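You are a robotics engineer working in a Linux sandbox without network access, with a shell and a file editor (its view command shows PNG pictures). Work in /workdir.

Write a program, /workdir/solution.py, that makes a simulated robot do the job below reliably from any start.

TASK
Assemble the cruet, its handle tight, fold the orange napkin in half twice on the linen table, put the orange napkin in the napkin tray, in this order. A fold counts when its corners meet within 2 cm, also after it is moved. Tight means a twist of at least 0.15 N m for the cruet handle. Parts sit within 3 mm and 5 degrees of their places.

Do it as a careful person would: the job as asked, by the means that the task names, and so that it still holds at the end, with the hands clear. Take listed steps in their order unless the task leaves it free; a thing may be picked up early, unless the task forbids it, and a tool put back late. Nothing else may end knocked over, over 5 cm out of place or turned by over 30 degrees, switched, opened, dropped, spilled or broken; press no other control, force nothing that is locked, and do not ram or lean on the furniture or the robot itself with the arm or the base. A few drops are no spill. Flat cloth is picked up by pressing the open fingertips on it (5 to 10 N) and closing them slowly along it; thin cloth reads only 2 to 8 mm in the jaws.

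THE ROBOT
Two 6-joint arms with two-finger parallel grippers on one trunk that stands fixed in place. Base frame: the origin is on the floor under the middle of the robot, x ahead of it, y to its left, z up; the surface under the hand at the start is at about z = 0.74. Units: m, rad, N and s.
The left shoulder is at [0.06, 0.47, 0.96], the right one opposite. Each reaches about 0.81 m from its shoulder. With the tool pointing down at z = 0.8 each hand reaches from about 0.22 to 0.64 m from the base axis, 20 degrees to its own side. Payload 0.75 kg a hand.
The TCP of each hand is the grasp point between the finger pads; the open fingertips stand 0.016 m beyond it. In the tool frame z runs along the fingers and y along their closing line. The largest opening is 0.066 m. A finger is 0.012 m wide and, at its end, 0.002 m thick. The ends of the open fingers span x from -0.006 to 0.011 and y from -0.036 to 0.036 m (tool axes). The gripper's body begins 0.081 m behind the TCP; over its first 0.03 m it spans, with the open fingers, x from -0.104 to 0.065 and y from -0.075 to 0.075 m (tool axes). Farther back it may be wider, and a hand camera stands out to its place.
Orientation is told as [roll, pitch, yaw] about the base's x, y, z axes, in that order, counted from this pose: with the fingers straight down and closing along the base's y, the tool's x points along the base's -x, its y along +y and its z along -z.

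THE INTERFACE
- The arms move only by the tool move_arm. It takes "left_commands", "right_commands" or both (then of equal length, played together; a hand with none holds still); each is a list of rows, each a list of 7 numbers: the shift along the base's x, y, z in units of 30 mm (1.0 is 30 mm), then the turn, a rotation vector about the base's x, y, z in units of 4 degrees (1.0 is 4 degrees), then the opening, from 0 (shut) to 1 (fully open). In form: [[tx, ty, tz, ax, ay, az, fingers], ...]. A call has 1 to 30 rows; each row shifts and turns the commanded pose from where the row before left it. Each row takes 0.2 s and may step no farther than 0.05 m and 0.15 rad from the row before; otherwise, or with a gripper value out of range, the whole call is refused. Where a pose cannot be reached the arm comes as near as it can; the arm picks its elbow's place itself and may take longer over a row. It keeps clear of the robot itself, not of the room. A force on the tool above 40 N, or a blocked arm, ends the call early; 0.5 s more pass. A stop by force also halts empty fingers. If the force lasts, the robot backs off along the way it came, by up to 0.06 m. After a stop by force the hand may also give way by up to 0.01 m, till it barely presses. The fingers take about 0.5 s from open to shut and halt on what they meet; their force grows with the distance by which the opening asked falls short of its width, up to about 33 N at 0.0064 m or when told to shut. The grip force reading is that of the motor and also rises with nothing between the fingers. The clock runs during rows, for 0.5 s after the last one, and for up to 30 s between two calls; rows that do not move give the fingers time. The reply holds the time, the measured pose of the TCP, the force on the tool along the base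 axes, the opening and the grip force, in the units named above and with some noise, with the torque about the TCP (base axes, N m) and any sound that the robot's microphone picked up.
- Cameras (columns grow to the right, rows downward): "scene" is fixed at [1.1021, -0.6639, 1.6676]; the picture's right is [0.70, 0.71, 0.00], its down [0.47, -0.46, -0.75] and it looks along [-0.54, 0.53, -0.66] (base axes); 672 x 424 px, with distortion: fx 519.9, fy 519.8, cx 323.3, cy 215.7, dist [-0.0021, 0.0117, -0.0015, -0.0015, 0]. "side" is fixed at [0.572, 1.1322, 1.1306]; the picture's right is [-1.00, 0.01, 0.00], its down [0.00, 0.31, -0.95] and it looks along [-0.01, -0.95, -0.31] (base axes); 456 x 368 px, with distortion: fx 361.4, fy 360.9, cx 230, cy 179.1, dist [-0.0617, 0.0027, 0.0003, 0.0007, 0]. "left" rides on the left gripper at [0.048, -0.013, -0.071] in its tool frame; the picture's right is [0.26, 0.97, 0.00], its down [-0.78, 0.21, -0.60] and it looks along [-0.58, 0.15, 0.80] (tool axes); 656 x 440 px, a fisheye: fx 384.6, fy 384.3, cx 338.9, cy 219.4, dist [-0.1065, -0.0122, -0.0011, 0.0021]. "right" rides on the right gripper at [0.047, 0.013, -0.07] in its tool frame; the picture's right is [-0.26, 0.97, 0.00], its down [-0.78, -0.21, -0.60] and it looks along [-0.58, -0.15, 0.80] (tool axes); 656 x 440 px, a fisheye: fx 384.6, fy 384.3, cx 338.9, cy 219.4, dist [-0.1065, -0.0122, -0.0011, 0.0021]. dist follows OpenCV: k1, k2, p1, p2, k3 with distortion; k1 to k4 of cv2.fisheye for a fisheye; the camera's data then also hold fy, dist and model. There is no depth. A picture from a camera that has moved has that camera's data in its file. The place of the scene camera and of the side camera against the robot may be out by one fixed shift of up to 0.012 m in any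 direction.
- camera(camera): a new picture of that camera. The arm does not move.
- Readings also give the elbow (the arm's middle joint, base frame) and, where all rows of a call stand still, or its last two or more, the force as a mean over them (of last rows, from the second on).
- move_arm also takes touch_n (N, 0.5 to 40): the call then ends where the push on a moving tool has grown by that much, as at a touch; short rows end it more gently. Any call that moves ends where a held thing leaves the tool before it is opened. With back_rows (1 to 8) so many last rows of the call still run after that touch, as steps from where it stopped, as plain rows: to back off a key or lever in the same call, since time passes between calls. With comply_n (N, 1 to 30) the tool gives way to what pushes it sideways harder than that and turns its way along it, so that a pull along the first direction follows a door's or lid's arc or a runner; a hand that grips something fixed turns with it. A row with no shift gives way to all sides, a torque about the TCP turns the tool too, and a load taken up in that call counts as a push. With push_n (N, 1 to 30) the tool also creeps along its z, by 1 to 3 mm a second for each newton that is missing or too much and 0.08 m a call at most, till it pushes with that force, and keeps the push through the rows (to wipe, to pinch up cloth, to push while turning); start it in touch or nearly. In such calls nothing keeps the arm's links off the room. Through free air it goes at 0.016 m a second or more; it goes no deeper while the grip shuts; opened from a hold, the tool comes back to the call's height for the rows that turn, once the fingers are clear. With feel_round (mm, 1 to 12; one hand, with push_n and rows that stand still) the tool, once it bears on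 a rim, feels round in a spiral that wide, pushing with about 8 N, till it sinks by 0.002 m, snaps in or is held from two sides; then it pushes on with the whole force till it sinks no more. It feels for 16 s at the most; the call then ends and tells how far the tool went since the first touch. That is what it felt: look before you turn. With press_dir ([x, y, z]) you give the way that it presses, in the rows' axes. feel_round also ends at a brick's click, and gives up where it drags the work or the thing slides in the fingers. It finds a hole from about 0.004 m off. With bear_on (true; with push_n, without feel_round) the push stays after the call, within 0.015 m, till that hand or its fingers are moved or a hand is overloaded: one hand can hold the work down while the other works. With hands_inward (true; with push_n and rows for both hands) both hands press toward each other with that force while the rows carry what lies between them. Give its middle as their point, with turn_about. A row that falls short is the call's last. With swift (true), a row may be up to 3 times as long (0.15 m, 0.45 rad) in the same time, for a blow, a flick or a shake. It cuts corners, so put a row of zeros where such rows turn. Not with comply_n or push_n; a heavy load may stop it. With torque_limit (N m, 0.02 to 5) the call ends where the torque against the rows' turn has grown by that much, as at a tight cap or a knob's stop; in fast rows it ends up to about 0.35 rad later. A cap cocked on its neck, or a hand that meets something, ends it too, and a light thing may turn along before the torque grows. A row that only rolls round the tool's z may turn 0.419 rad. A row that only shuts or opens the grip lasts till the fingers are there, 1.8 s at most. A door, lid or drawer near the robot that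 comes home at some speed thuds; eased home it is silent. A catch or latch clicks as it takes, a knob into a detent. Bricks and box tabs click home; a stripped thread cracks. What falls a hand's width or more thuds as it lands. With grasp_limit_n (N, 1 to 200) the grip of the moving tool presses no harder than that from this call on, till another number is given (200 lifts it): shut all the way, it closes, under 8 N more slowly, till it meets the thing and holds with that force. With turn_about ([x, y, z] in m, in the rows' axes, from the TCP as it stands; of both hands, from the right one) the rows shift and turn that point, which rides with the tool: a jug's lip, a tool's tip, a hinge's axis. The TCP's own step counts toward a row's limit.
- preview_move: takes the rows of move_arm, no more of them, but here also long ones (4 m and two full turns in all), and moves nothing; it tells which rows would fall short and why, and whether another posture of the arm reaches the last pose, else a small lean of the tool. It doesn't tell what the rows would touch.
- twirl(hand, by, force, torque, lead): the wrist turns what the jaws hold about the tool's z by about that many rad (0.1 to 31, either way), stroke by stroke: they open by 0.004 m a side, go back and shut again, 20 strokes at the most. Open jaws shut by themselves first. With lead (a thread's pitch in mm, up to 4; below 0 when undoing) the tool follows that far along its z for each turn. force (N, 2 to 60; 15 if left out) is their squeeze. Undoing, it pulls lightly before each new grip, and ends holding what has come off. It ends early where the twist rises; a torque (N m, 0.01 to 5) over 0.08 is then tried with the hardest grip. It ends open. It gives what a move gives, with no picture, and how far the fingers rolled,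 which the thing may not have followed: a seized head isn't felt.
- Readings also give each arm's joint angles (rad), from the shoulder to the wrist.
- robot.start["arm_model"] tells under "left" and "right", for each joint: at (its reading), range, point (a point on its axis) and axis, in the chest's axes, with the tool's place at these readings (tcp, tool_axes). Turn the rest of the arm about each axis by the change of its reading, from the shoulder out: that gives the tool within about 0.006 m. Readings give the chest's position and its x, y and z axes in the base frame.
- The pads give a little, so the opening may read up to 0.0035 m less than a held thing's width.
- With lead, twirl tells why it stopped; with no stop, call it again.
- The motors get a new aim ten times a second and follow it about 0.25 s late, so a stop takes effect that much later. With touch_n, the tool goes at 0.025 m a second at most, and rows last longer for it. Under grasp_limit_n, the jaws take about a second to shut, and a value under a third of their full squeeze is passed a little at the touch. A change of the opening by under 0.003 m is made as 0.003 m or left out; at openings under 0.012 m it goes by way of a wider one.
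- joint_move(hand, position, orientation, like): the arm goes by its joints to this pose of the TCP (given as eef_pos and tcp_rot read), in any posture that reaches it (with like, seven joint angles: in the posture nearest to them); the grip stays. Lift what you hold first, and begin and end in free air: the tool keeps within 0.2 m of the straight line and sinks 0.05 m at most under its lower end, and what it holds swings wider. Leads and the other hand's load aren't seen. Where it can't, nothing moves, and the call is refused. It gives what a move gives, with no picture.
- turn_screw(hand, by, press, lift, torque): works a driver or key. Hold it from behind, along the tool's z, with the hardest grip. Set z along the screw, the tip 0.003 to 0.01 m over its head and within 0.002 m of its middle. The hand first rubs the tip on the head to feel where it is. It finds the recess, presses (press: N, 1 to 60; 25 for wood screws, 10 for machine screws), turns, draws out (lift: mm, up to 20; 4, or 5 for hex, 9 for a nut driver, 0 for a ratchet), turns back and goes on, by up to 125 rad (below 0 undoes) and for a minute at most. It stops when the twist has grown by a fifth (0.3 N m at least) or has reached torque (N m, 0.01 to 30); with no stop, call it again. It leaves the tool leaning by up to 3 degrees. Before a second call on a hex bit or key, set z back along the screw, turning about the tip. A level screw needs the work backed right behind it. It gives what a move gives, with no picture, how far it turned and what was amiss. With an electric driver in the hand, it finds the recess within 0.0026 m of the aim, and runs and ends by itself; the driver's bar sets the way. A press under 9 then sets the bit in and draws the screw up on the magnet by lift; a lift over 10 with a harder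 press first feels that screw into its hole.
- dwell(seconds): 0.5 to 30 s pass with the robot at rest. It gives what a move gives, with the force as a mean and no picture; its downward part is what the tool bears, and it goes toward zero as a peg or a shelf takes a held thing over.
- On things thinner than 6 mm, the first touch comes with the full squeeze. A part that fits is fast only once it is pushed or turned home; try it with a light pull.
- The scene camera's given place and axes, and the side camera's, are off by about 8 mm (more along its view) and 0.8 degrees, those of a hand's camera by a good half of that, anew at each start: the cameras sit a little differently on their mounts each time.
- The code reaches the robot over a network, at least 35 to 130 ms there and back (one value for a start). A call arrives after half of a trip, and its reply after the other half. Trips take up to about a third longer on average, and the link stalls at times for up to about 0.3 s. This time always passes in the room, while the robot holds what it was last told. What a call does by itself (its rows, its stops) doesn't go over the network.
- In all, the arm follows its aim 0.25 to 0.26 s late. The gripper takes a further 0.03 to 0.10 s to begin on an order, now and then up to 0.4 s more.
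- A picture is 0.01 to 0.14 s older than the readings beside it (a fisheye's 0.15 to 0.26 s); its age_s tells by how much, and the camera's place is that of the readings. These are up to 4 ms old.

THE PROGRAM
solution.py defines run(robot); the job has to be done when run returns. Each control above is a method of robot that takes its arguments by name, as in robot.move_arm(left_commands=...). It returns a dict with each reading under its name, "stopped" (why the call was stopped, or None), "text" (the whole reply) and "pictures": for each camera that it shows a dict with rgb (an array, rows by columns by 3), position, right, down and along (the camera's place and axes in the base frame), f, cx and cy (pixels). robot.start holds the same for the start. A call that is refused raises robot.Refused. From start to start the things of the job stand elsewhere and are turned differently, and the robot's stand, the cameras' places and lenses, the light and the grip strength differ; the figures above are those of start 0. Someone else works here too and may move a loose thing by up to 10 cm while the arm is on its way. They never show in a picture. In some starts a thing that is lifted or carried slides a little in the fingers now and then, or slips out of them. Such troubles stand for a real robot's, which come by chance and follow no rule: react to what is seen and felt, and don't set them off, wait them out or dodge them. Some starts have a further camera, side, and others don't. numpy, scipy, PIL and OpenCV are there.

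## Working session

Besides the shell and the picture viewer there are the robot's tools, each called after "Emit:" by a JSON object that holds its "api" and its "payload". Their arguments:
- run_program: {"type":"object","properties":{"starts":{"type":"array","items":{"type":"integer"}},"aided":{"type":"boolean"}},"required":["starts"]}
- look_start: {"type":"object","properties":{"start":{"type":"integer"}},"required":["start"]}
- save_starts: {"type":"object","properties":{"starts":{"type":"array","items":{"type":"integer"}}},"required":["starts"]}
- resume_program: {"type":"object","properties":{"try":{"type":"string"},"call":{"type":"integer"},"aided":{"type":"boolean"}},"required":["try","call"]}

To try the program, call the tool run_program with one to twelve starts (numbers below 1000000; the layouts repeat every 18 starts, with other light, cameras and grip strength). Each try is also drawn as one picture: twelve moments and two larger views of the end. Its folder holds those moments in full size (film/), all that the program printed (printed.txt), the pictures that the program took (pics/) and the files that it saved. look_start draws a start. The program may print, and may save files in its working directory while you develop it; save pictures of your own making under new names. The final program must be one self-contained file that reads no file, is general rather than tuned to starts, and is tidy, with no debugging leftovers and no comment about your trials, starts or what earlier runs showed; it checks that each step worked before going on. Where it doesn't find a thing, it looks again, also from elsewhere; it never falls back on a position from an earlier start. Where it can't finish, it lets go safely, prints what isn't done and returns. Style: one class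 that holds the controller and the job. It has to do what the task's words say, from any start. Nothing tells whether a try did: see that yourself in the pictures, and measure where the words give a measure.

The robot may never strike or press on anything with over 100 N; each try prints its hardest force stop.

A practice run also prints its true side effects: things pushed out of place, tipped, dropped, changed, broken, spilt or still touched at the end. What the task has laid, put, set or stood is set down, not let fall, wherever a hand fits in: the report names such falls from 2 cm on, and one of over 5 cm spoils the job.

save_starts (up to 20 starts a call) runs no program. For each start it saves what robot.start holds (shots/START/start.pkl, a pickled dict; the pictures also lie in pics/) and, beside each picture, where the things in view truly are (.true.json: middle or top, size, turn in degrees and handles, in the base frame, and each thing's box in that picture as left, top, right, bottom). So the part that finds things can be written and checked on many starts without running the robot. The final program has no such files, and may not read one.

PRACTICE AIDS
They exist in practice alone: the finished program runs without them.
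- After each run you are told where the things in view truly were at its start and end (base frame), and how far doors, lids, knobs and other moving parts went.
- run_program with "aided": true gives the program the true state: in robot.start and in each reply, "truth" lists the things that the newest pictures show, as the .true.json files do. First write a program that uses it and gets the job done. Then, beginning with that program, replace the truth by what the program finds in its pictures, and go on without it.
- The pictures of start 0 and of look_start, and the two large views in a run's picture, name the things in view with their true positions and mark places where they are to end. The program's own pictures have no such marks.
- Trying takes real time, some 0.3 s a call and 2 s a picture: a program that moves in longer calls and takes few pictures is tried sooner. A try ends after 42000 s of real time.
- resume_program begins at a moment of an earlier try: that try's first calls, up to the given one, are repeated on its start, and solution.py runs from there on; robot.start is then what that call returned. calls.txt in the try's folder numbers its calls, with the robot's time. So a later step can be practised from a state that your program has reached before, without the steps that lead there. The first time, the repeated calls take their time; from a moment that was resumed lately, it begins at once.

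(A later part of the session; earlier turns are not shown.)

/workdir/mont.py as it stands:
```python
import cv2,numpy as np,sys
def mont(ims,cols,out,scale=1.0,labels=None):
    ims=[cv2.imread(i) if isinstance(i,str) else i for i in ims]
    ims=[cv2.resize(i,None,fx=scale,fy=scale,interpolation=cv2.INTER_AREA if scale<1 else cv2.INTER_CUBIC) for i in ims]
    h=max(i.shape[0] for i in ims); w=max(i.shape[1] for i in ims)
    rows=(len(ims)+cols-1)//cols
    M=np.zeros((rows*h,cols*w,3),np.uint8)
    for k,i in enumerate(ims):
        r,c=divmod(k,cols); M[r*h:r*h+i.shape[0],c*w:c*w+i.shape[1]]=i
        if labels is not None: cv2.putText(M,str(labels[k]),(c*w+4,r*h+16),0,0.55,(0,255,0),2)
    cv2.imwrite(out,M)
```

View /workdir/tmp/sc0.png

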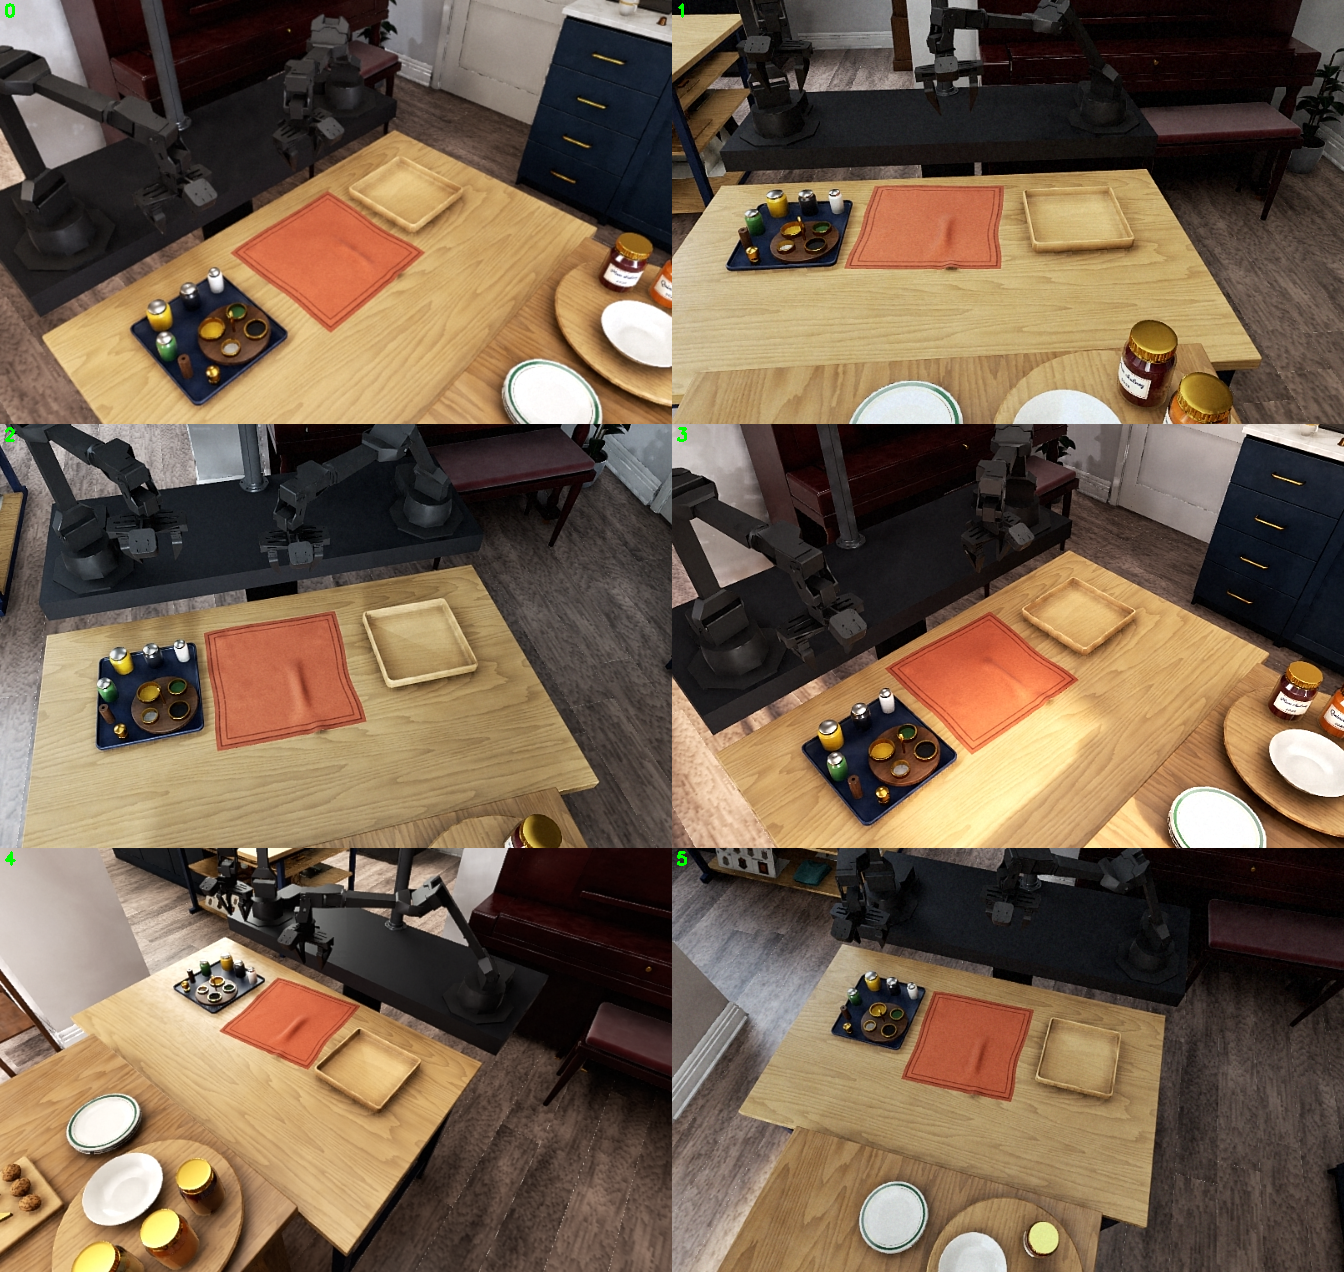

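View /workdir/tmp/sc1.png

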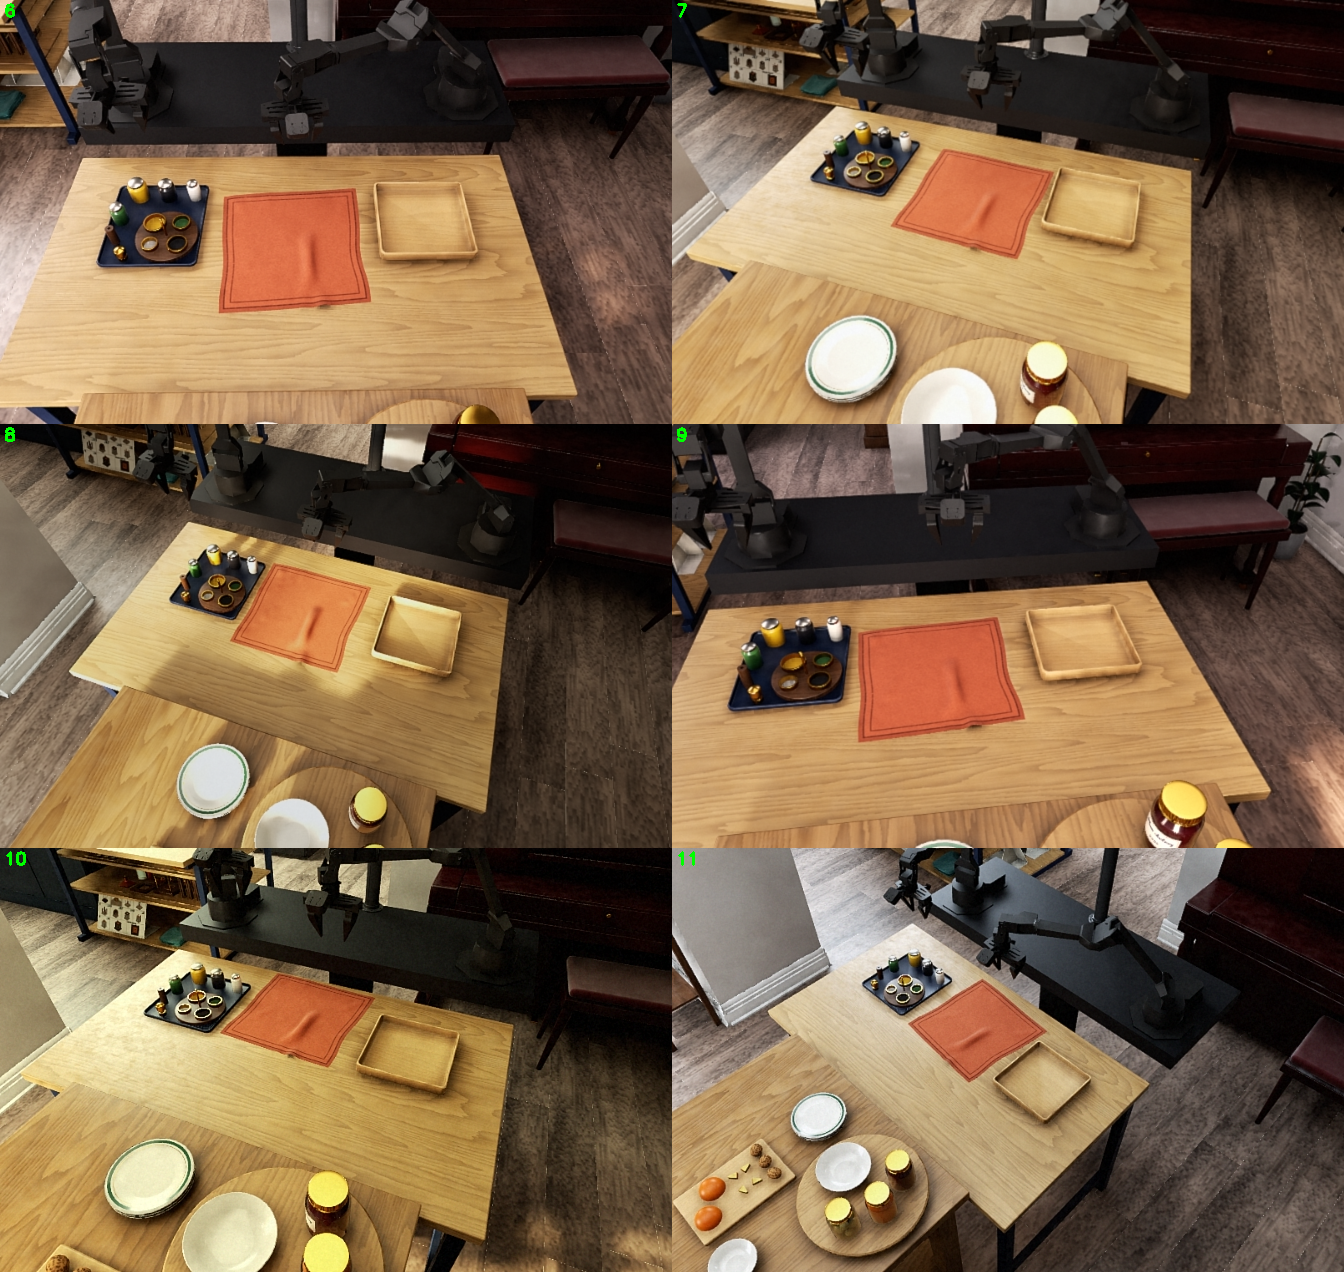

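View /workdir/tmp/sc2.png

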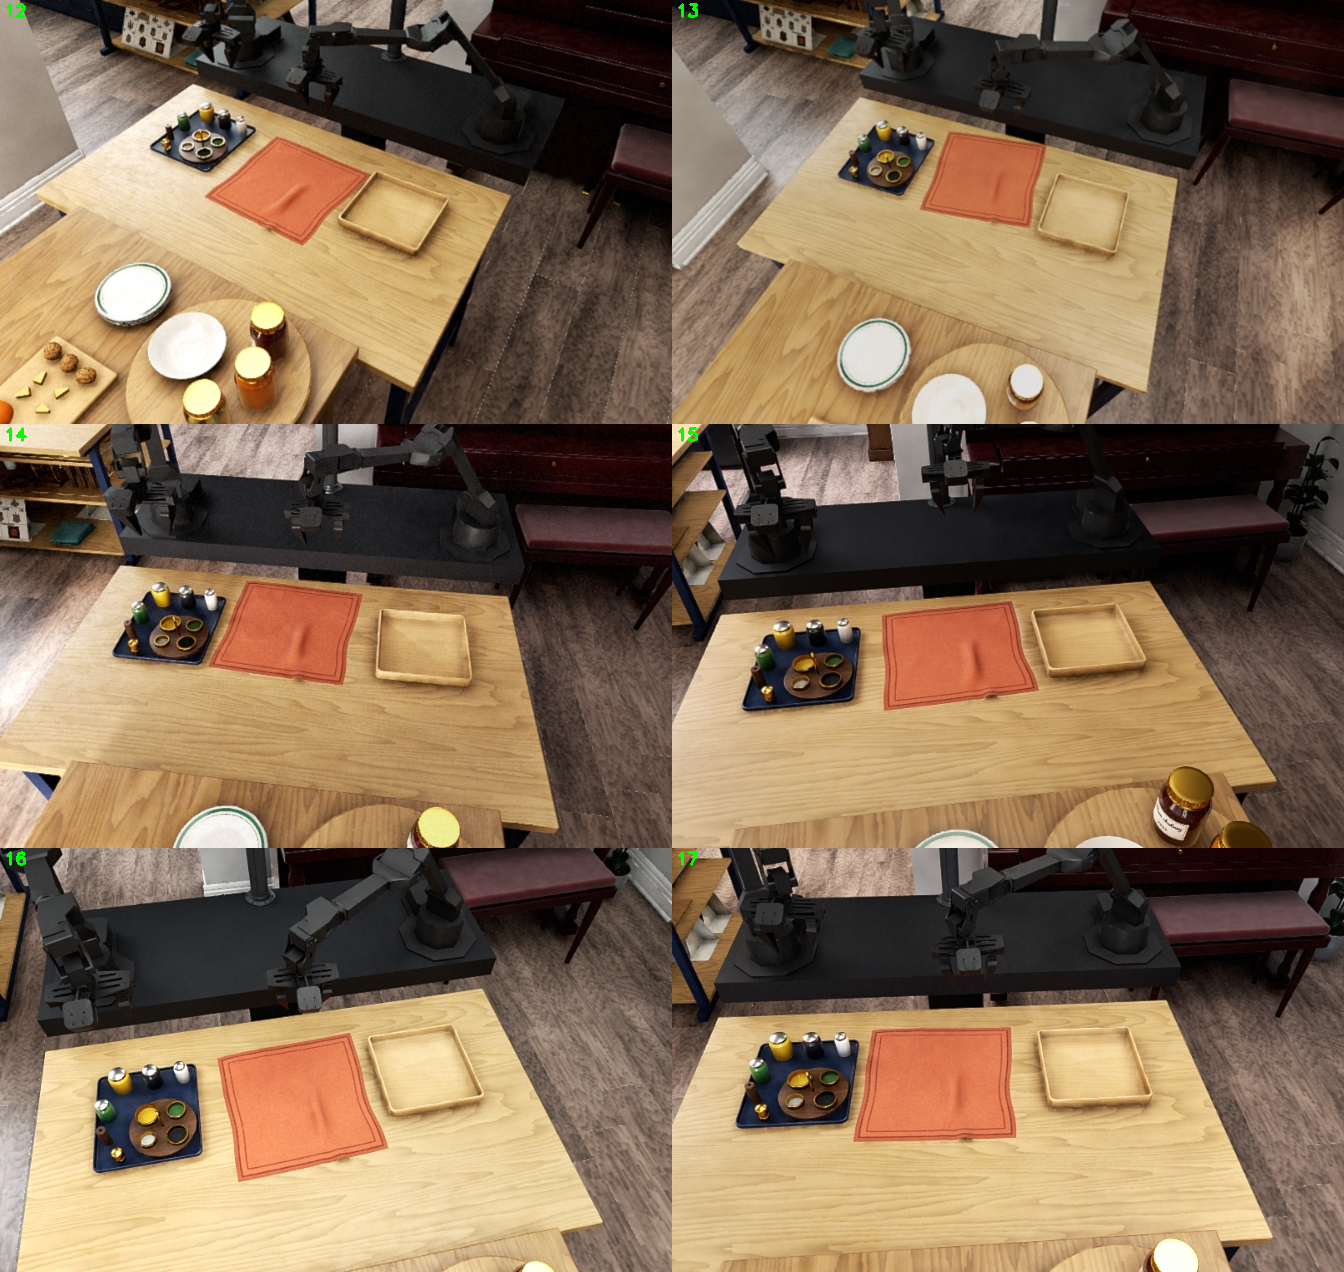

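```bash
cd /workdir; python3 -c "
from mont import *
mont([f'shots/{i}/pics/000_right.png' for i in [0,3,4,8,11,14]],2,f'tmp/a.png',1,[0,3,4,8,11,14])
im=cv2.imread('shots/0/pics/000_right.png')[0:300,160:490]
cv2.imwrite('tmp/b.png',cv2.resize(im,None,fx=3.5,fy=3.5,interpolation=cv2.INTER_CUBIC))
"; cat shots/0/pics/000_right.true.json | head -c 1500
```

```text
{"time_s": 0.0, "things": [{"name": "salt pot", "centre": [0.355, -0.272, 0.775], "size": [0.032, 0.032, 0.062], "yaw": -90.0, "tilt": 0, "foot_top_z": [0.744, 0.806], "box": [397, 26, 451, 76]}, {"name": "pepper pot", "centre": [0.355, -0.342, 0.775], "size": [0.042, 0.042, 0.062], "yaw": -90.0, "tilt": 0, "foot_top_z": [0.744, 0.806], "box": [303, 36, 362, 97]}, {"name": "oregano pot", "centre": [0.433, -0.45, 0.775], "size": [0.037, 0.037, 0.062], "yaw": -90.0, "tilt": 0, "foot_top_z": [0.744, 0.806], "box": [212, 143, 264, 203]}, {"name": "mustard pot", "centre": [0.352, -0.418, 0.775], "size": [0.048, 0.048, 0.062], "yaw": -90.0, "tilt": 0, "foot_top_z": [0.744, 0.806], "box": [204, 48, 279, 121]}, {"name": "cruet column", "centre": [0.5, -0.45, 0.771], "size": [0.021, 0.021, 0.055], "yaw": -90.0, "tilt": 0, "foot_top_z": [0.744, 0.799], "box": [245, 208, 276, 258]}, {"name": "cruet handle", "centre": [0.55, -0.42, 0.764], "size": [0.026, 0.026, 0.041], "yaw": -90.0, "tilt": 0, "foot_top_z": [0.744, 0.785], "box": [291, 240, 317, 279]}, {"name": "orange napkin", "centre": [0.452, 0.001, 0.741], "corners": [[0.278, -0.178, 0.741], [0.629, -0.172, 0.741], [0.625, 0.174, 0.741], [0.273, 0.178, 0.741]], "top_z": 0.752, "own_corners": [[0.273, 0.178, 0.741], [0.278, -0.178, 0.741], [0.629, -0.172, 0.741], [0.625, 0.174, 0.741]], "lies_open": 0.98, "box": [463, -98, 708, 197]}, {"name": "linen table", "top": [0.545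, -0.02, 0.74], "size": [1.18, 0.68], "yaw": -90.0}, {"name": "
```

View /workdir/tmp/a.png

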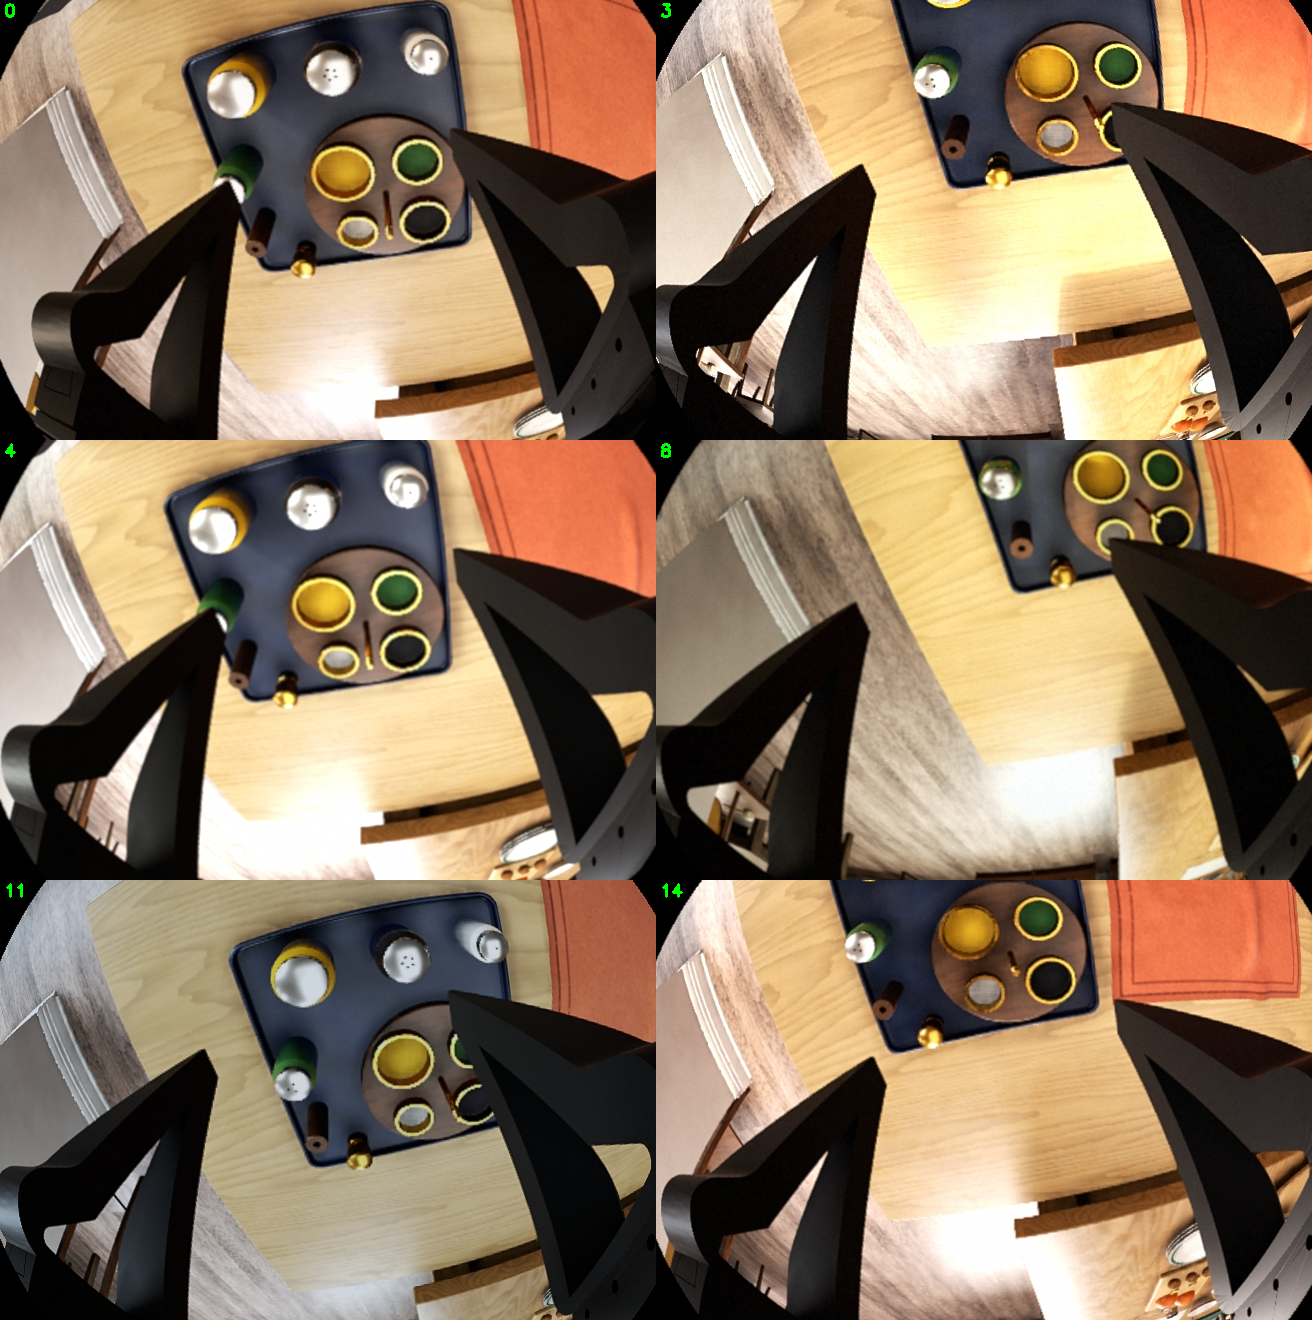

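View /workdir/tmp/b.png

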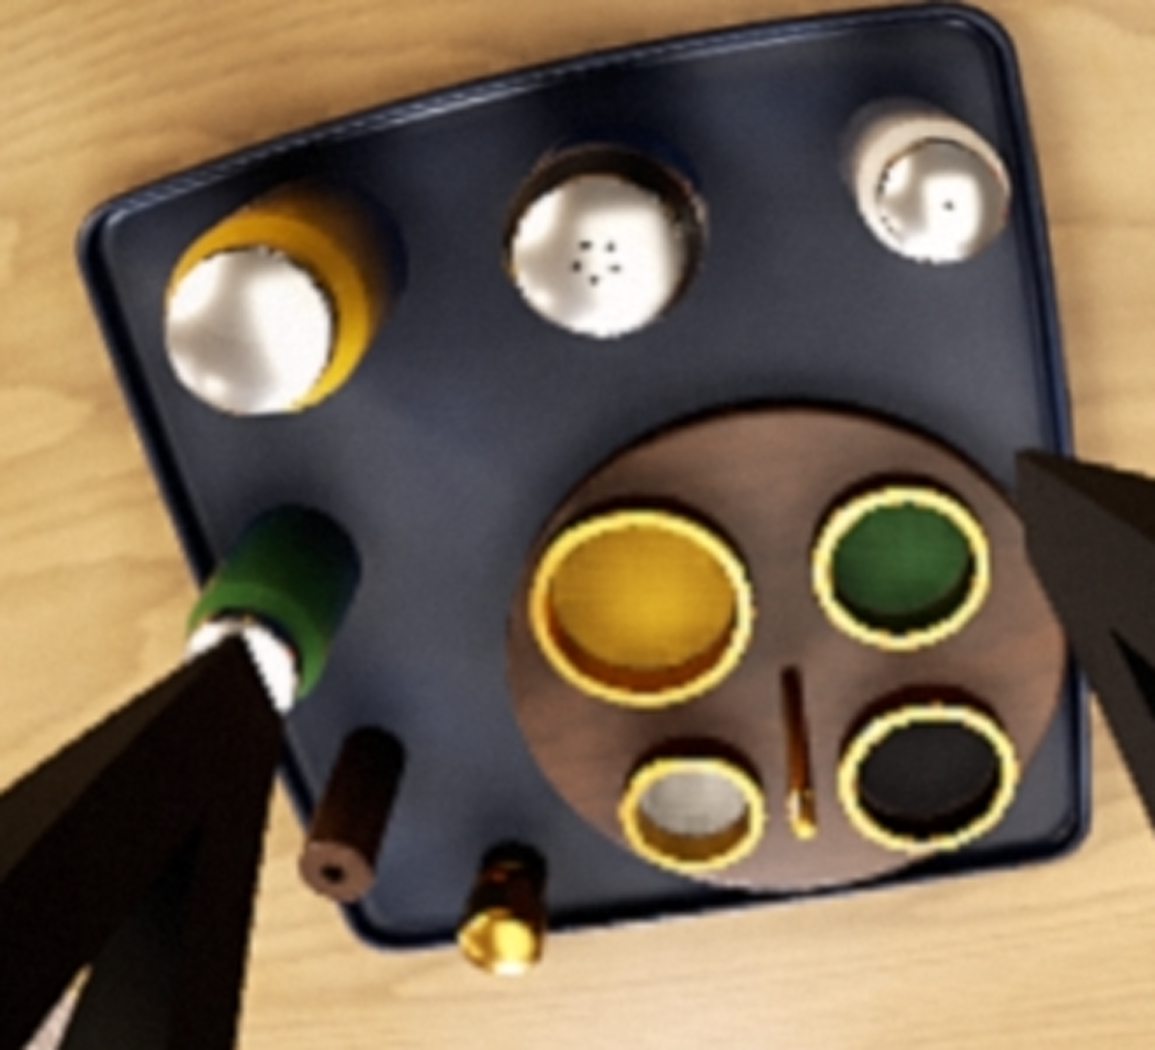

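```bash
cd /workdir
cat > solution.py <<'E'
import numpy as np, os, pickle, time
from scipy.spatial.transform import Rotation as Ro
R0=np.diag([-1.,1,-1])
def run(robot):
    print(os.getcwd(), os.listdir('.'), os.path.exists('/workdir/mont.py'))
    print([a for a in dir(robot) if not a.startswith('_')])
    st={'r':robot.start}
    def pose(h):
        r=st['r']; return np.array(r[h+'_eef_pos']), Ro.from_euler('xyz',r[h+'_tcp_rot'])
    def go(h,p,rpy,g=1,extra=2):
        p0,q0=pose(h); q=Ro.from_euler('xyz',rpy)
        d=np.array(p)-p0; w=(q*q0.inv()).as_rotvec()
        n=int(max(1,np.ceil(np.linalg.norm(d)/0.025),np.ceil(np.linalg.norm(w)/0.1)))
        rows=[list(d/n/0.03)+list(np.degrees(w)/n/4)+[g]]*n+[[0]*6+[g]]*extra
        r=robot.move_arm(**{h+'_commands':rows}); st['r']=r
        print('go',p,rpy,'->',r['t'],r[h+'_eef_pos'],r[h+'_tcp_rot'],r[h+'_wrist_force'],r['stopped'],list(r['pictures']))
        return r
    r=go('right',[0.46,-0.324,0.93],[0,0,0])
    print(r['text']); print(r.keys()); print(r.get('truth'))
    r=robot.camera(camera='right'); print(r['text'],r.keys()); print(r.get('truth'))
    for i in range(3):
        r=robot.move_arm(right_commands=[[0]*6+[1]]*2); st['r']=r; print(r['t'],r['right_eef_pos'],r['right_tcp_rot'],r['right_wrist_force'])
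    for p,rpy in [([0.489,-0.324,0.87],[0,0,0]),([0.489,-0.324,0.845],[0,0,0]),([0.55,-0.42,0.84],[0,0,0]),([0.55,-0.42,0.81],[0,0,0]),([0.5,-0.45,0.85],[0,0,0]),([0.5,-0.45,0.825],[0,0,0]),([0.4,-0.40,0.86],[0,0,0]),([0.36,-0.3,0.85],[0,0,0]),([0.52,-0.40,0.88],[0,0,0]),([0.58,-0.41,0.84],[0,0.4,0]),([0.54,-0.33,0.86],[0,0.5,0])]:
        go('right',p,rpy); go('right',p,rpy); robot.camera(camera='right')
    go('right',[0.5,-0.33,0.95],[0,0,0])
    for g in [0.7,0.4,0.2,0.0]:
        r=go('right',[0.5,-0.1,0.95],[0,0,0],g,5); print(r['right_grip_width'],r['right_grasp_force']); robot.camera(camera='right')
E
```

```text
(no output)
```

Emit:
{"api": "run_program", "payload": {"starts": [0], "aided": true}}

```text
start 0: the program ran to its end; ended at 51 s after 47 calls; force stops 0; side effects: none; picture: runs/002_start0/film.png
truly, at the start (base frame, m): salt pot middle [0.355, -0.272, 0.775], turned -90.0 degrees; pepper pot middle [0.355, -0.342, 0.775], turned -90.0 degrees; oregano pot middle [0.433, -0.45, 0.775], turned -90.0 degrees; mustard pot middle [0.352, -0.418, 0.775], turned -90.0 degrees; cruet column middle [0.5, -0.45, 0.771], turned -90.0 degrees; cruet handle middle [0.55, -0.42, 0.764], turned -90.0 degrees; orange napkin middle [0.452, 0.001, 0.741], its own corners [[0.273, 0.178, 0.741], [0.278, -0.178, 0.741], [0.629, -0.172, 0.741], [0.625, 0.174, 0.741]], 98% lying open; linen table top [0.545, -0.02, 0.74], turned -90.0 degrees; napkin tray top [0.445, 0.32, 0.745], turned -90.0 degrees; cruet tray middle [0.445, -0.36, 0.746], turned -90.0 degrees; cruet stand middle [0.489, -0.324, 0.783], turned -90.0 degrees; napkin tray middle [0.445, 0.32, 0.755], turned -90.0 degrees
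truly, at the end (base frame, m): salt pot middle [0.355, -0.272, 0.775], turned -90.0 degrees; pepper pot middle [0.355, -0.342, 0.775], turned -90.0 degrees; oregano pot middle [0.433, -0.45, 0.775], turned -90.0 degrees; mustard pot middle [0.352, -0.418, 0.775], turned -90.0 degrees; cruet column middle [0.5, -0.45, 0.771], turned -90.0 degrees; cruet handle middle [0.55, -0.42, 0.764], turned -90.0 degrees; orange napkin middle [0.452, 0.001, 0.741], its own corners [[0.273, 0.178, 0.741], [0.278, -0.178, 0.741], [0.629, -0.172, 0.741], [0.625, 0.174, 0.741]], 98% lying open; linen table top [0.545, -0.02, 0.74], turned -90.0 degrees; napkin tray top [0.445, 0.32, 0.745], turned -90.0 degrees; cruet stand middle [0.489, -0.324, 0.783], turned -90.0 degrees; cruet tray middle [0.445, -0.36, 0.746], turned -90.0 degrees; napkin tray middle [0.445, 0.32, 0.755], turned -90.0 degrees
3] [0.002, 0.002, 0.005] [-13.6, 0.0, 0.1] None []
go [0.55, -0.42, 0.81] [0, 0, 0] -> 15.5 [0.5525, -0.4186, 0.8146] [0.004, -0.012, 0.002] [2.2, 1.6, 3.8] None []
go [0.55, -0.42, 0.81] [0, 0, 0] -> 16.7 [0.5505, -0.4209, 0.8103] [0.002, -0.002, -0.003] [-0.5, 0.5, 2.7] None []
go [0.5, -0.45, 0.85] [0, 0, 0] -> 18.4 [0.4983, -0.4472, 0.8401] [-0.002, 0.021, -0.002] [12.6, 1.9, -4.1] None []
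go [0.5, -0.45, 0.85] [0, 0, 0] -> 19.6 [0.4999, -0.4506, 0.849] [-0.002, 0.005, 0.0] [9.1, 1.4, -3.4] None []
go [0.5, -0.45, 0.825] [0, 0, 0] -> 20.9 [0.5034, -0.4498, 0.8372] [0.003, -0.026, 0.002] [2.5, 0.5, 4.0] None []
go [0.5, -0.45, 0.825] [0, 0, 0] -> 22.1 [0.4996, -0.451, 0.8237] [-0.002, 0.003, 0.002] [-2.1, 0.3, 2.3] None []
go [0.4, -0.4, 0.86] [0, 0, 0] -> 24.2 [0.3995, -0.4058, 0.8565] [-0.004, 0.014, -0.002] [10.1, 1.1, -2.7] None []
go [0.4, -0.4, 0.86] [0, 0, 0] -> 25.5 [0.4001, -0.4007, 0.8598] [0.002, 0.0, -0.005] [9.7, -0.3, -2.8] None []
go [0.36, -0.3, 0.85] [0, 0, 0] -> 27.6 [0.3573, -0.3016, 0.8531] [-0.005, -0.009, 0.0] [-5.9, -4.1, 1.3] None []
go [0.36, -0.3, 0.85] [0, 0, 0] -> 28.8 [0.3581, -0.3002, 0.8491] [-0.005, -0.002, -0.002] [-7.4, -3.7, 1.4] None []
go [0.52, -0.4, 0.88] [0, 0, 0] -> 31.5 [0.5206, -0.3956, 0.8751] [0.011, 0.009, 0.004] [-12.4, -1.4, 0.1] None []
go [0.52, -0.4, 0.88] [0, 0, 0] -> 32.7 [0.5211, -0.3988, 0.8749] [-0.002, 0.007, 0.008] [5.0, 0.9, -1.9] None []
go [0.58, -0.41, 0.84] [0, 0.4, 0] -> 34.7 [0.5832, -0.4091, 0.8599] [0.0, 0.374, -0.003] [-18.1, -1.0, 8.2] None []
go [0.58, -0.41, 0.84] [0, 0.4, 0] -> 35.9 [0.5749, -0.4107, 0.8138] [-0.002, 0.433, -0.007] [22.6, 2.2, -4.1] None []
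go [0.54, -0.33, 0.86] [0, 0.5, 0] -> 37.9 [0.5438, -0.3336, 0.8617] [-0.009, 0.491, -0.002] [23.7, 4.8, -2.2] None []
go [0.54, -0.33, 0.86] [0, 0.5, 0] -> 39.1 [0.5393, -0.3316, 0.8603] [0.002, 0.511, -0.005] [26.0, 5.0, -2.3] None []
go [0.5, -0.33, 0.95] [0, 0, 0] -> 41.4 [0.504, -0.3289, 0.9551] [0.0, -0.003, 0.004] [14.5, 2.7, 1.8] None []
go [0.5, -0.1, 0.95] [0, 0, 0] -> 45.0 [0.4993, -0.0994, 0.9559] [-0.007, -0.016, 0.007] [-6.2, -7.6, -0.5] None []
0.0461 0.0
go [0.5, -0.1, 0.95] [0, 0, 0] -> 46.9 [0.4995, -0.0966, 0.949] [0.0, -0.007, 0.005] [0.8, 0.8, 1.5] None []
0.0259 0.0
go [0.5, -0.1, 0.95] [0, 0, 0] -> 48.9 [0.4989, -0.0984, 0.9448] [-0.009, 0.004, 0.004] [4.3, 4.8, 0.5] None []
0.013 0.1
go [0.5, -0.1, 0.95] [0, 0, 0] -> 50.8 [0.499, -0.1009, 0.9483] [-0.002, 0.011, -0.003] [-4.8, -3.0, -2.1] None []
0.0 26.0
```

```bash
cd /workdir; ls runs/002_start0 runs/002_start0/*/ | head -100; cut -c1-1200 runs/002_start0/printed.txt | head -70; head -8 runs/002_start0/calls.txt | cut -c1-300
```

```text
runs/002_start0:
calls.txt
film
film.png
pics
printed.txt
solution.py

runs/002_start0/film/:
00_0s.png
01_5s.png
02_11s.png
03_17s.png
04_22s.png
05_28s.png
06_28s.png
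07_33s.png
08_38s.png
09_45s.png
10_51s.png
11_51s.png

runs/002_start0/pics/:
000_left.json
000_left.png
000_right.json
000_right.png
000_scene.json
000_scene.png
000_side.json
000_side.png
002_right.json
002_right.png
009_right.json
009_right.png
013_right.json
013_right.png
016_right.json
016_right.png
020_right.json
020_right.png
023_right.json
023_right.png
027_right.json
027_right.png
030_right.json
030_right.png
034_right.json
034_right.png
038_right.json
038_right.png
041_right.json
041_right.png
045_right.json
045_right.png
049_right.json
049_right.png
051_right.json
051_right.png
053_right.json
053_right.png
056_right.json
056_right.png
/workdir/runs/002_start0 ['.link', 'solution.py', 'printed.txt', 'pics'] True
['Refused', 'start']
go [0.46, -0.324, 0.93] [0, 0, 0] -> 2.0 [0.4553, -0.3227, 0.9274] [-0.002, 0.007, 0.0] [-11.2, -3.7, -2.2] None []
t: 2.0
left_eef_pos: [0.3513, 0.0128, 0.971]
left_tcp_rot: [0.019, 0.016, -0.007]
left_wrist_force: [3.6, -5.9, 3.0]
left_mean force: [3.91, -6.05, 2.64]
left_wrist_torque: [0.07, -0.01, 0.04]
left_grip_width: 0.0659
left_grasp_force: 0.0
left_joint angles: [1.002, 0.754, 0.0, 0.707, 0.003, 1.707, 0.995]
left_elbow: [0.194, 0.26, 1.1379]
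right_eef_pos: [0.4553, -0.3227, 0.9274]
right_tcp_rot: [-0.002, 0.007, 0.0]
right_wrist_force: [-11.2, -3.7, -2.2]
right_mean force: [-10.14, -3.03, -1.08]
right_wrist_torque: [0.09, -0.1, -0.12]
right_grip_width: 0.0659
right_grasp_force: 0.0
right_joint angles: [0.356, 0.286, 0.0, 1.639, 0.002, 1.225, 0.356]
right_elbow: [0.193, -0.4209, 1.2309]
right joints allow a turn about the tool's z of: [2.618, -3.316]
chest position: [0.0002, 0.0001, 0.9601]
chest axes: [[1.0, 0.0, 0.0], [0.0, 1.0, 0.0], [0.0, 0.0, 1.0]]
dict_keys(['stopped', 'text', 't', 'left_eef_pos', 'left_tcp_rot', 'left_wrist_force', 'left_mean force', 'left_wrist_torque', 'left_grip_width', 'left_grasp_force', 'left_joint angles', 'left_elbow', 'right_eef_pos', 'right_tcp_rot', 'right_wrist_force', 'right_mean force', 'right_wrist_torque', 'right_grip_width', 'right_grasp_force', 'right_joint angles', 'right_elbow', "right joints allow a turn about the tool's z of", 'chest position', 'chest axes', 'truth', 'pictures'])
[{'name': 'salt pot', 'centre': [0.355, -0.272, 0.775], 'size': [0.032, 0.032, 0.062], 'yaw': -90.0, 'tilt': 0, 'foot_top_z': [0.744, 0.806]}, {'name': 'pepper pot', 'centre': [0.355, -0.342, 0.775], 'size': [0.042, 0.042, 0.062], 'yaw': -90.0, 'tilt': 0, 'foot_top_z': [0.744, 0.806]}, {'name': 'oregano pot', 'centre': [0.433, -0.45, 0.775], 'size': [0.037, 0.037, 0.062], 'yaw': -90.0, 'tilt': 0, 'foot_top_z': [0.744, 0.806]}, {'name': 'mustard pot', 'centre': [0.352, -0.418, 0.775], 'size': [0.048, 0.048, 0.062], 'yaw': -90.0, 'tilt': 0, 'foot_top_z': [0.744, 0.806]}, {'name': 'cruet column', 'centre': [0.5, -0.45, 0.771], 'size': [0.021, 0.021, 0.055], 'yaw': -90.0, 'tilt': 0, 'foot_top_z': [0.744, 0.799]}, {'name': 'cruet handle', 'centre': [0.55, -0.42, 0.764], 'size': [0.026, 0.026,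 0.041], 'yaw': -90.0, 'tilt': 0, 'foot_top_z': [0.744, 0.785]}, {'name': 'orange napkin', 'centre': [0.452, 0.001, 0.741], 'corners': [[0.278, -0.178, 0.741], [0.629, -0.172, 0.741], [0.625, 0.174, 0.741], [0.273, 0.178, 0.741]], 'top_z': 0.752, 'own_corners': [[0.273, 0.178, 0.741], [0.278, -0.178, 0.741], [0.629, -0.172, 0.741], [0.625, 0.174, 0.741]], 'lies_open': 0.98}, {'name': 'linen table', 
taken dict_keys(['stopped', 'text', 'taken', 'truth', 'pictures'])
[{'name': 'salt pot', 'centre': [0.355, -0.272, 0.775], 'size': [0.032, 0.032, 0.062], 'yaw': -90.0, 'tilt': 0, 'foot_top_z': [0.744, 0.806]}, {'name': 'pepper pot', 'centre': [0.355, -0.342, 0.775], 'size': [0.042, 0.042, 0.062], 'yaw': -90.0, 'tilt': 0, 'foot_top_z': [0.744, 0.806]}, {'name': 'oregano pot', 'centre': [0.433, -0.45, 0.775], 'size': [0.037, 0.037, 0.062], 'yaw': -90.0, 'tilt': 0, 'foot_top_z': [0.744, 0.806]}, {'name': 'mustard pot', 'centre': [0.352, -0.418, 0.775], 'size': [0.048, 0.048, 0.062], 'yaw': -90.0, 'tilt': 0, 'foot_top_z': [0.744, 0.806]}, {'name': 'cruet column', 'centre': [0.5, -0.45, 0.771], 'size': [0.021, 0.021, 0.055], 'yaw': -90.0, 'tilt': 0, 'foot_top_z': [0.744, 0.799]}, {'name': 'cruet handle', 'centre': [0.55, -0.42, 0.764], 'size': [0.026, 0.026, 0.041], 'yaw': -90.0, 'tilt': 0, 'foot_top_z': [0.744, 0.785]}, {'name': 'orange napkin', 'centre': [0.452, 0.001, 0.741], 'corners': [[0.278, -0.178, 0.741], [0.629, -0.172, 0.741], [0.625, 0.174, 0.741], [0.273, 0.178, 0.741]], 'top_z': 0.752, 'own_corners': [[0.273, 0.178, 0.741], [0.278, -0.178, 0.741], [0.629, -0.172, 0.741], [0.625, 0.174, 0.741]], 'lies_open': 0.98}, {'name': 'linen table', 
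3.1 [0.4554, -0.3226, 0.9274] [-0.002, 0.007, 0.0] [-11.6, -3.1, -1.3]
4.1 [0.4554, -0.3226, 0.9274] [-0.002, 0.007, 0.0] [-10.9, -3.4, -1.4]
5.1 [0.4554, -0.3226, 0.9274] [-0.002, 0.007, 0.0] [-10.2, -3.5, -1.8]
go [0.489, -0.324, 0.87] [0, 0, 0] -> 6.8 [0.4896, -0.3261, 0.8692] [0.0, 0.005, 0.002] [-6.6, -1.2, 1.6] None []
go [0.489, -0.324, 0.87] [0, 0, 0] -> 8.1 [0.4897, -0.3265, 0.8693] [-0.002, 0.005, 0.002] [-10.0, -3.9, -0.4] None []
go [0.489, -0.324, 0.845] [0, 0, 0] -> 9.4 [0.4927, -0.3243, 0.852] [0.009, -0.025, -0.009] [2.2, -0.8, 3.8] None []
go [0.489, -0.324, 0.845] [0, 0, 0] -> 10.6 [0.4874, -0.3241, 0.8431] [-0.002, 0.004, -0.004] [-3.8, -1.4, 2.2] None []
go [0.55, -0.42, 0.84] [0, 0, 0] -> 12.7 [0.547, -0.4161, 0.8368] [-0.002, 0.009, 0.009] [-13.7, -1.0, 1.5] None []
go [0.55, -0.42, 0.84] [0, 0, 0] -> 14.0 [0.5502, -0.4172, 0.8393] [0.002, 0.002, 0.005] [-13.6, 0.0, 0.1] None []
go [0.55, -0.42, 0.81] [0, 0, 0] -> 15.5 [0.5525, -0.4186, 0.8146] [0.004, -0.012, 0.002] [2.2, 1.6, 3.8] None []
go [0.55, -0.42, 0.81] [0, 0, 0] -> 16.7 [0.5505, -0.4209, 0.8103] [0.002, -0.002, -0.003] [-0.5, 0.5, 2.7] None []
go [0.5, -0.45, 0.85] [0, 0, 0] -> 18.4 [0.4983, -0.4472, 0.8401] [-0.002, 0.021, -0.002] [12.6, 1.9, -4.1] None []
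go [0.5, -0.45, 0.85] [0, 0, 0] -> 19.6 [0.4999, -0.4506, 0.849] [-0.002, 0.005, 0.0] [9.1, 1.4, -3.4] None []
go [0.5, -0.45, 0.825] [0, 0, 0] -> 20.9 [0.5034, -0.4498, 0.8372] [0.003, -0.026, 0.002] [2.5, 0.5, 4.0] None []
go [0.5, -0.45, 0.825] [0, 0, 0] -> 22.1 [0.4996, -0.451, 0.8237] [-0.002, 0.003, 0.002] [-2.1, 0.3, 2.3] None []
go [0.4, -0.4, 0.86] [0, 0, 0] -> 24.2 [0.3995, -0.4058, 0.8565] [-0.004, 0.014, -0.002] [10.1, 1.1, -2.7] None []
go [0.4, -0.4, 0.86] [0, 0, 0] -> 25.5 [0.4001, -0.4007, 0.8598] [0.002, 0.0, -0.005] [9.7, -0.3, -2.8] None []
go [0.36, -0.3, 0.85] [0, 0, 0] -> 27.6 [0.3573, -0.3016, 0.8531] [-0.005, -0.009, 0.0] [-5.9, -4.1, 1.3] None []
go [0.36, -0.3, 0.85] [0, 0, 0] -> 28.8 [0.3581, -0.3002, 0.8491] [-0.005, -0.002, -0.002] [-7.4, -3.7, 1.4] None []
go [0.52, -0.4, 0.88] [0, 0, 0] -> 31.5 [0.5206, -0.3956, 0.8751] [0.011, 0.009, 0.004] [-12.4, -1.4, 0.1] None []
go [0.52, -0.4, 0.88] [0, 0, 0] -> 32.7 [0.5211, -0.3988, 0.8749] [-0.002, 0.007, 0.008] [5.0, 0.9, -1.9] None []
go [0.58, -0.41, 0.84] [0, 0.4, 0] -> 34.7 [0.5832, -0.4091, 0.8599] [0.0, 0.374, -0.003] [-18.1, -1.0, 8.2] None []
go [0.58, -0.41, 0.84] [0, 0.4, 0] -> 35.9 [0.5749, -0.4107, 0.8138] [-0.002, 0.433, -0.007] [22.6, 2.2, -4.1] None []
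go [0.54, -0.33, 0.86] [0, 0.5, 0] -> 37.9 [0.5438, -0.3336, 0.8617] [-0.009, 0.491, -0.002] [23.7, 4.8, -2.2] None []
go [0.54, -0.33, 0.86] [0, 0.5, 0] -> 39.1 [0.5393, -0.3316, 0.8603] [0.002, 0.511, -0.005] [26.0, 5.0, -2.3] None []
go [0.5, -0.33, 0.95] [0, 0, 0] -> 41.4 [0.504, -0.3289, 0.9551] [0.0, -0.003, 0.004] [14.5, 2.7, 1.8] None []
go [0.5, -0.1, 0.95] [0, 0, 0] -> 45.0 [0.4993, -0.0994, 0.9559] [-0.007, -0.016, 0.007] [-6.2, -7.6, -0.5] None []
0.0461 0.0
go [0.5, -0.1, 0.95] [0, 0, 0] -> 46.9 [0.4995, -0.0966, 0.949] [0.0, -0.007, 0.005] [0.8, 0.8, 1.5] None []
0.0259 0.0
go [0.5, -0.1, 0.95] [0, 0, 0] -> 48.9 [0.4989, -0.0984, 0.9448] [-0.009, 0.004, 0.004] [4.3, 4.8, 0.5] None []
0.013 0.1
go [0.5, -0.1, 0.95] [0, 0, 0] -> 50.8 [0.499, -0.1009, 0.9483] [-0.002, 0.011, -0.003] [-4.8, -3.0, -2.1] None []
0.0 26.0
1 2.0 s move_arm
2 2.1 s camera
3 3.1 s move_arm
4 4.1 s move_arm
5 5.1 s move_arm
6 6.8 s move_arm
7 8.1 s move_arm
8 8.2 s camera
```

View /workdir/runs/002_start0/film.png

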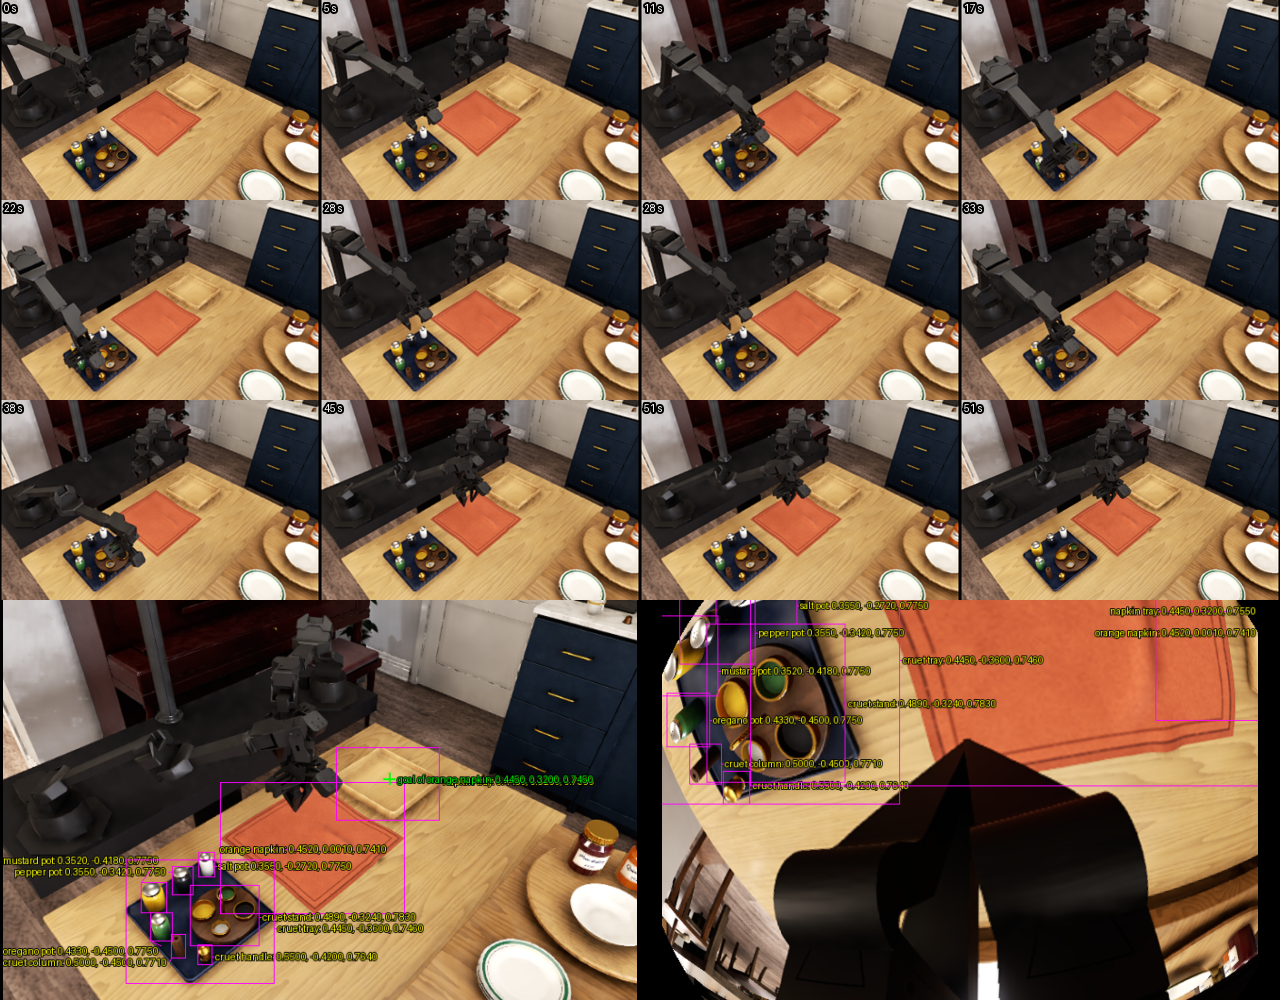

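```bash
cd /workdir; python3 -c "
from mont import *
import glob
f=sorted(glob.glob('runs/002_start0/pics/*_right.png'))
mont(f[1:7],2,'tmp/a.png',1,[x[-13:-10] for x in f[1:7]])
mont(f[7:13],2,'tmp/b.png',1,[x[-13:-10] for x in f[7:13]])
"
```

```text
(no output)
```

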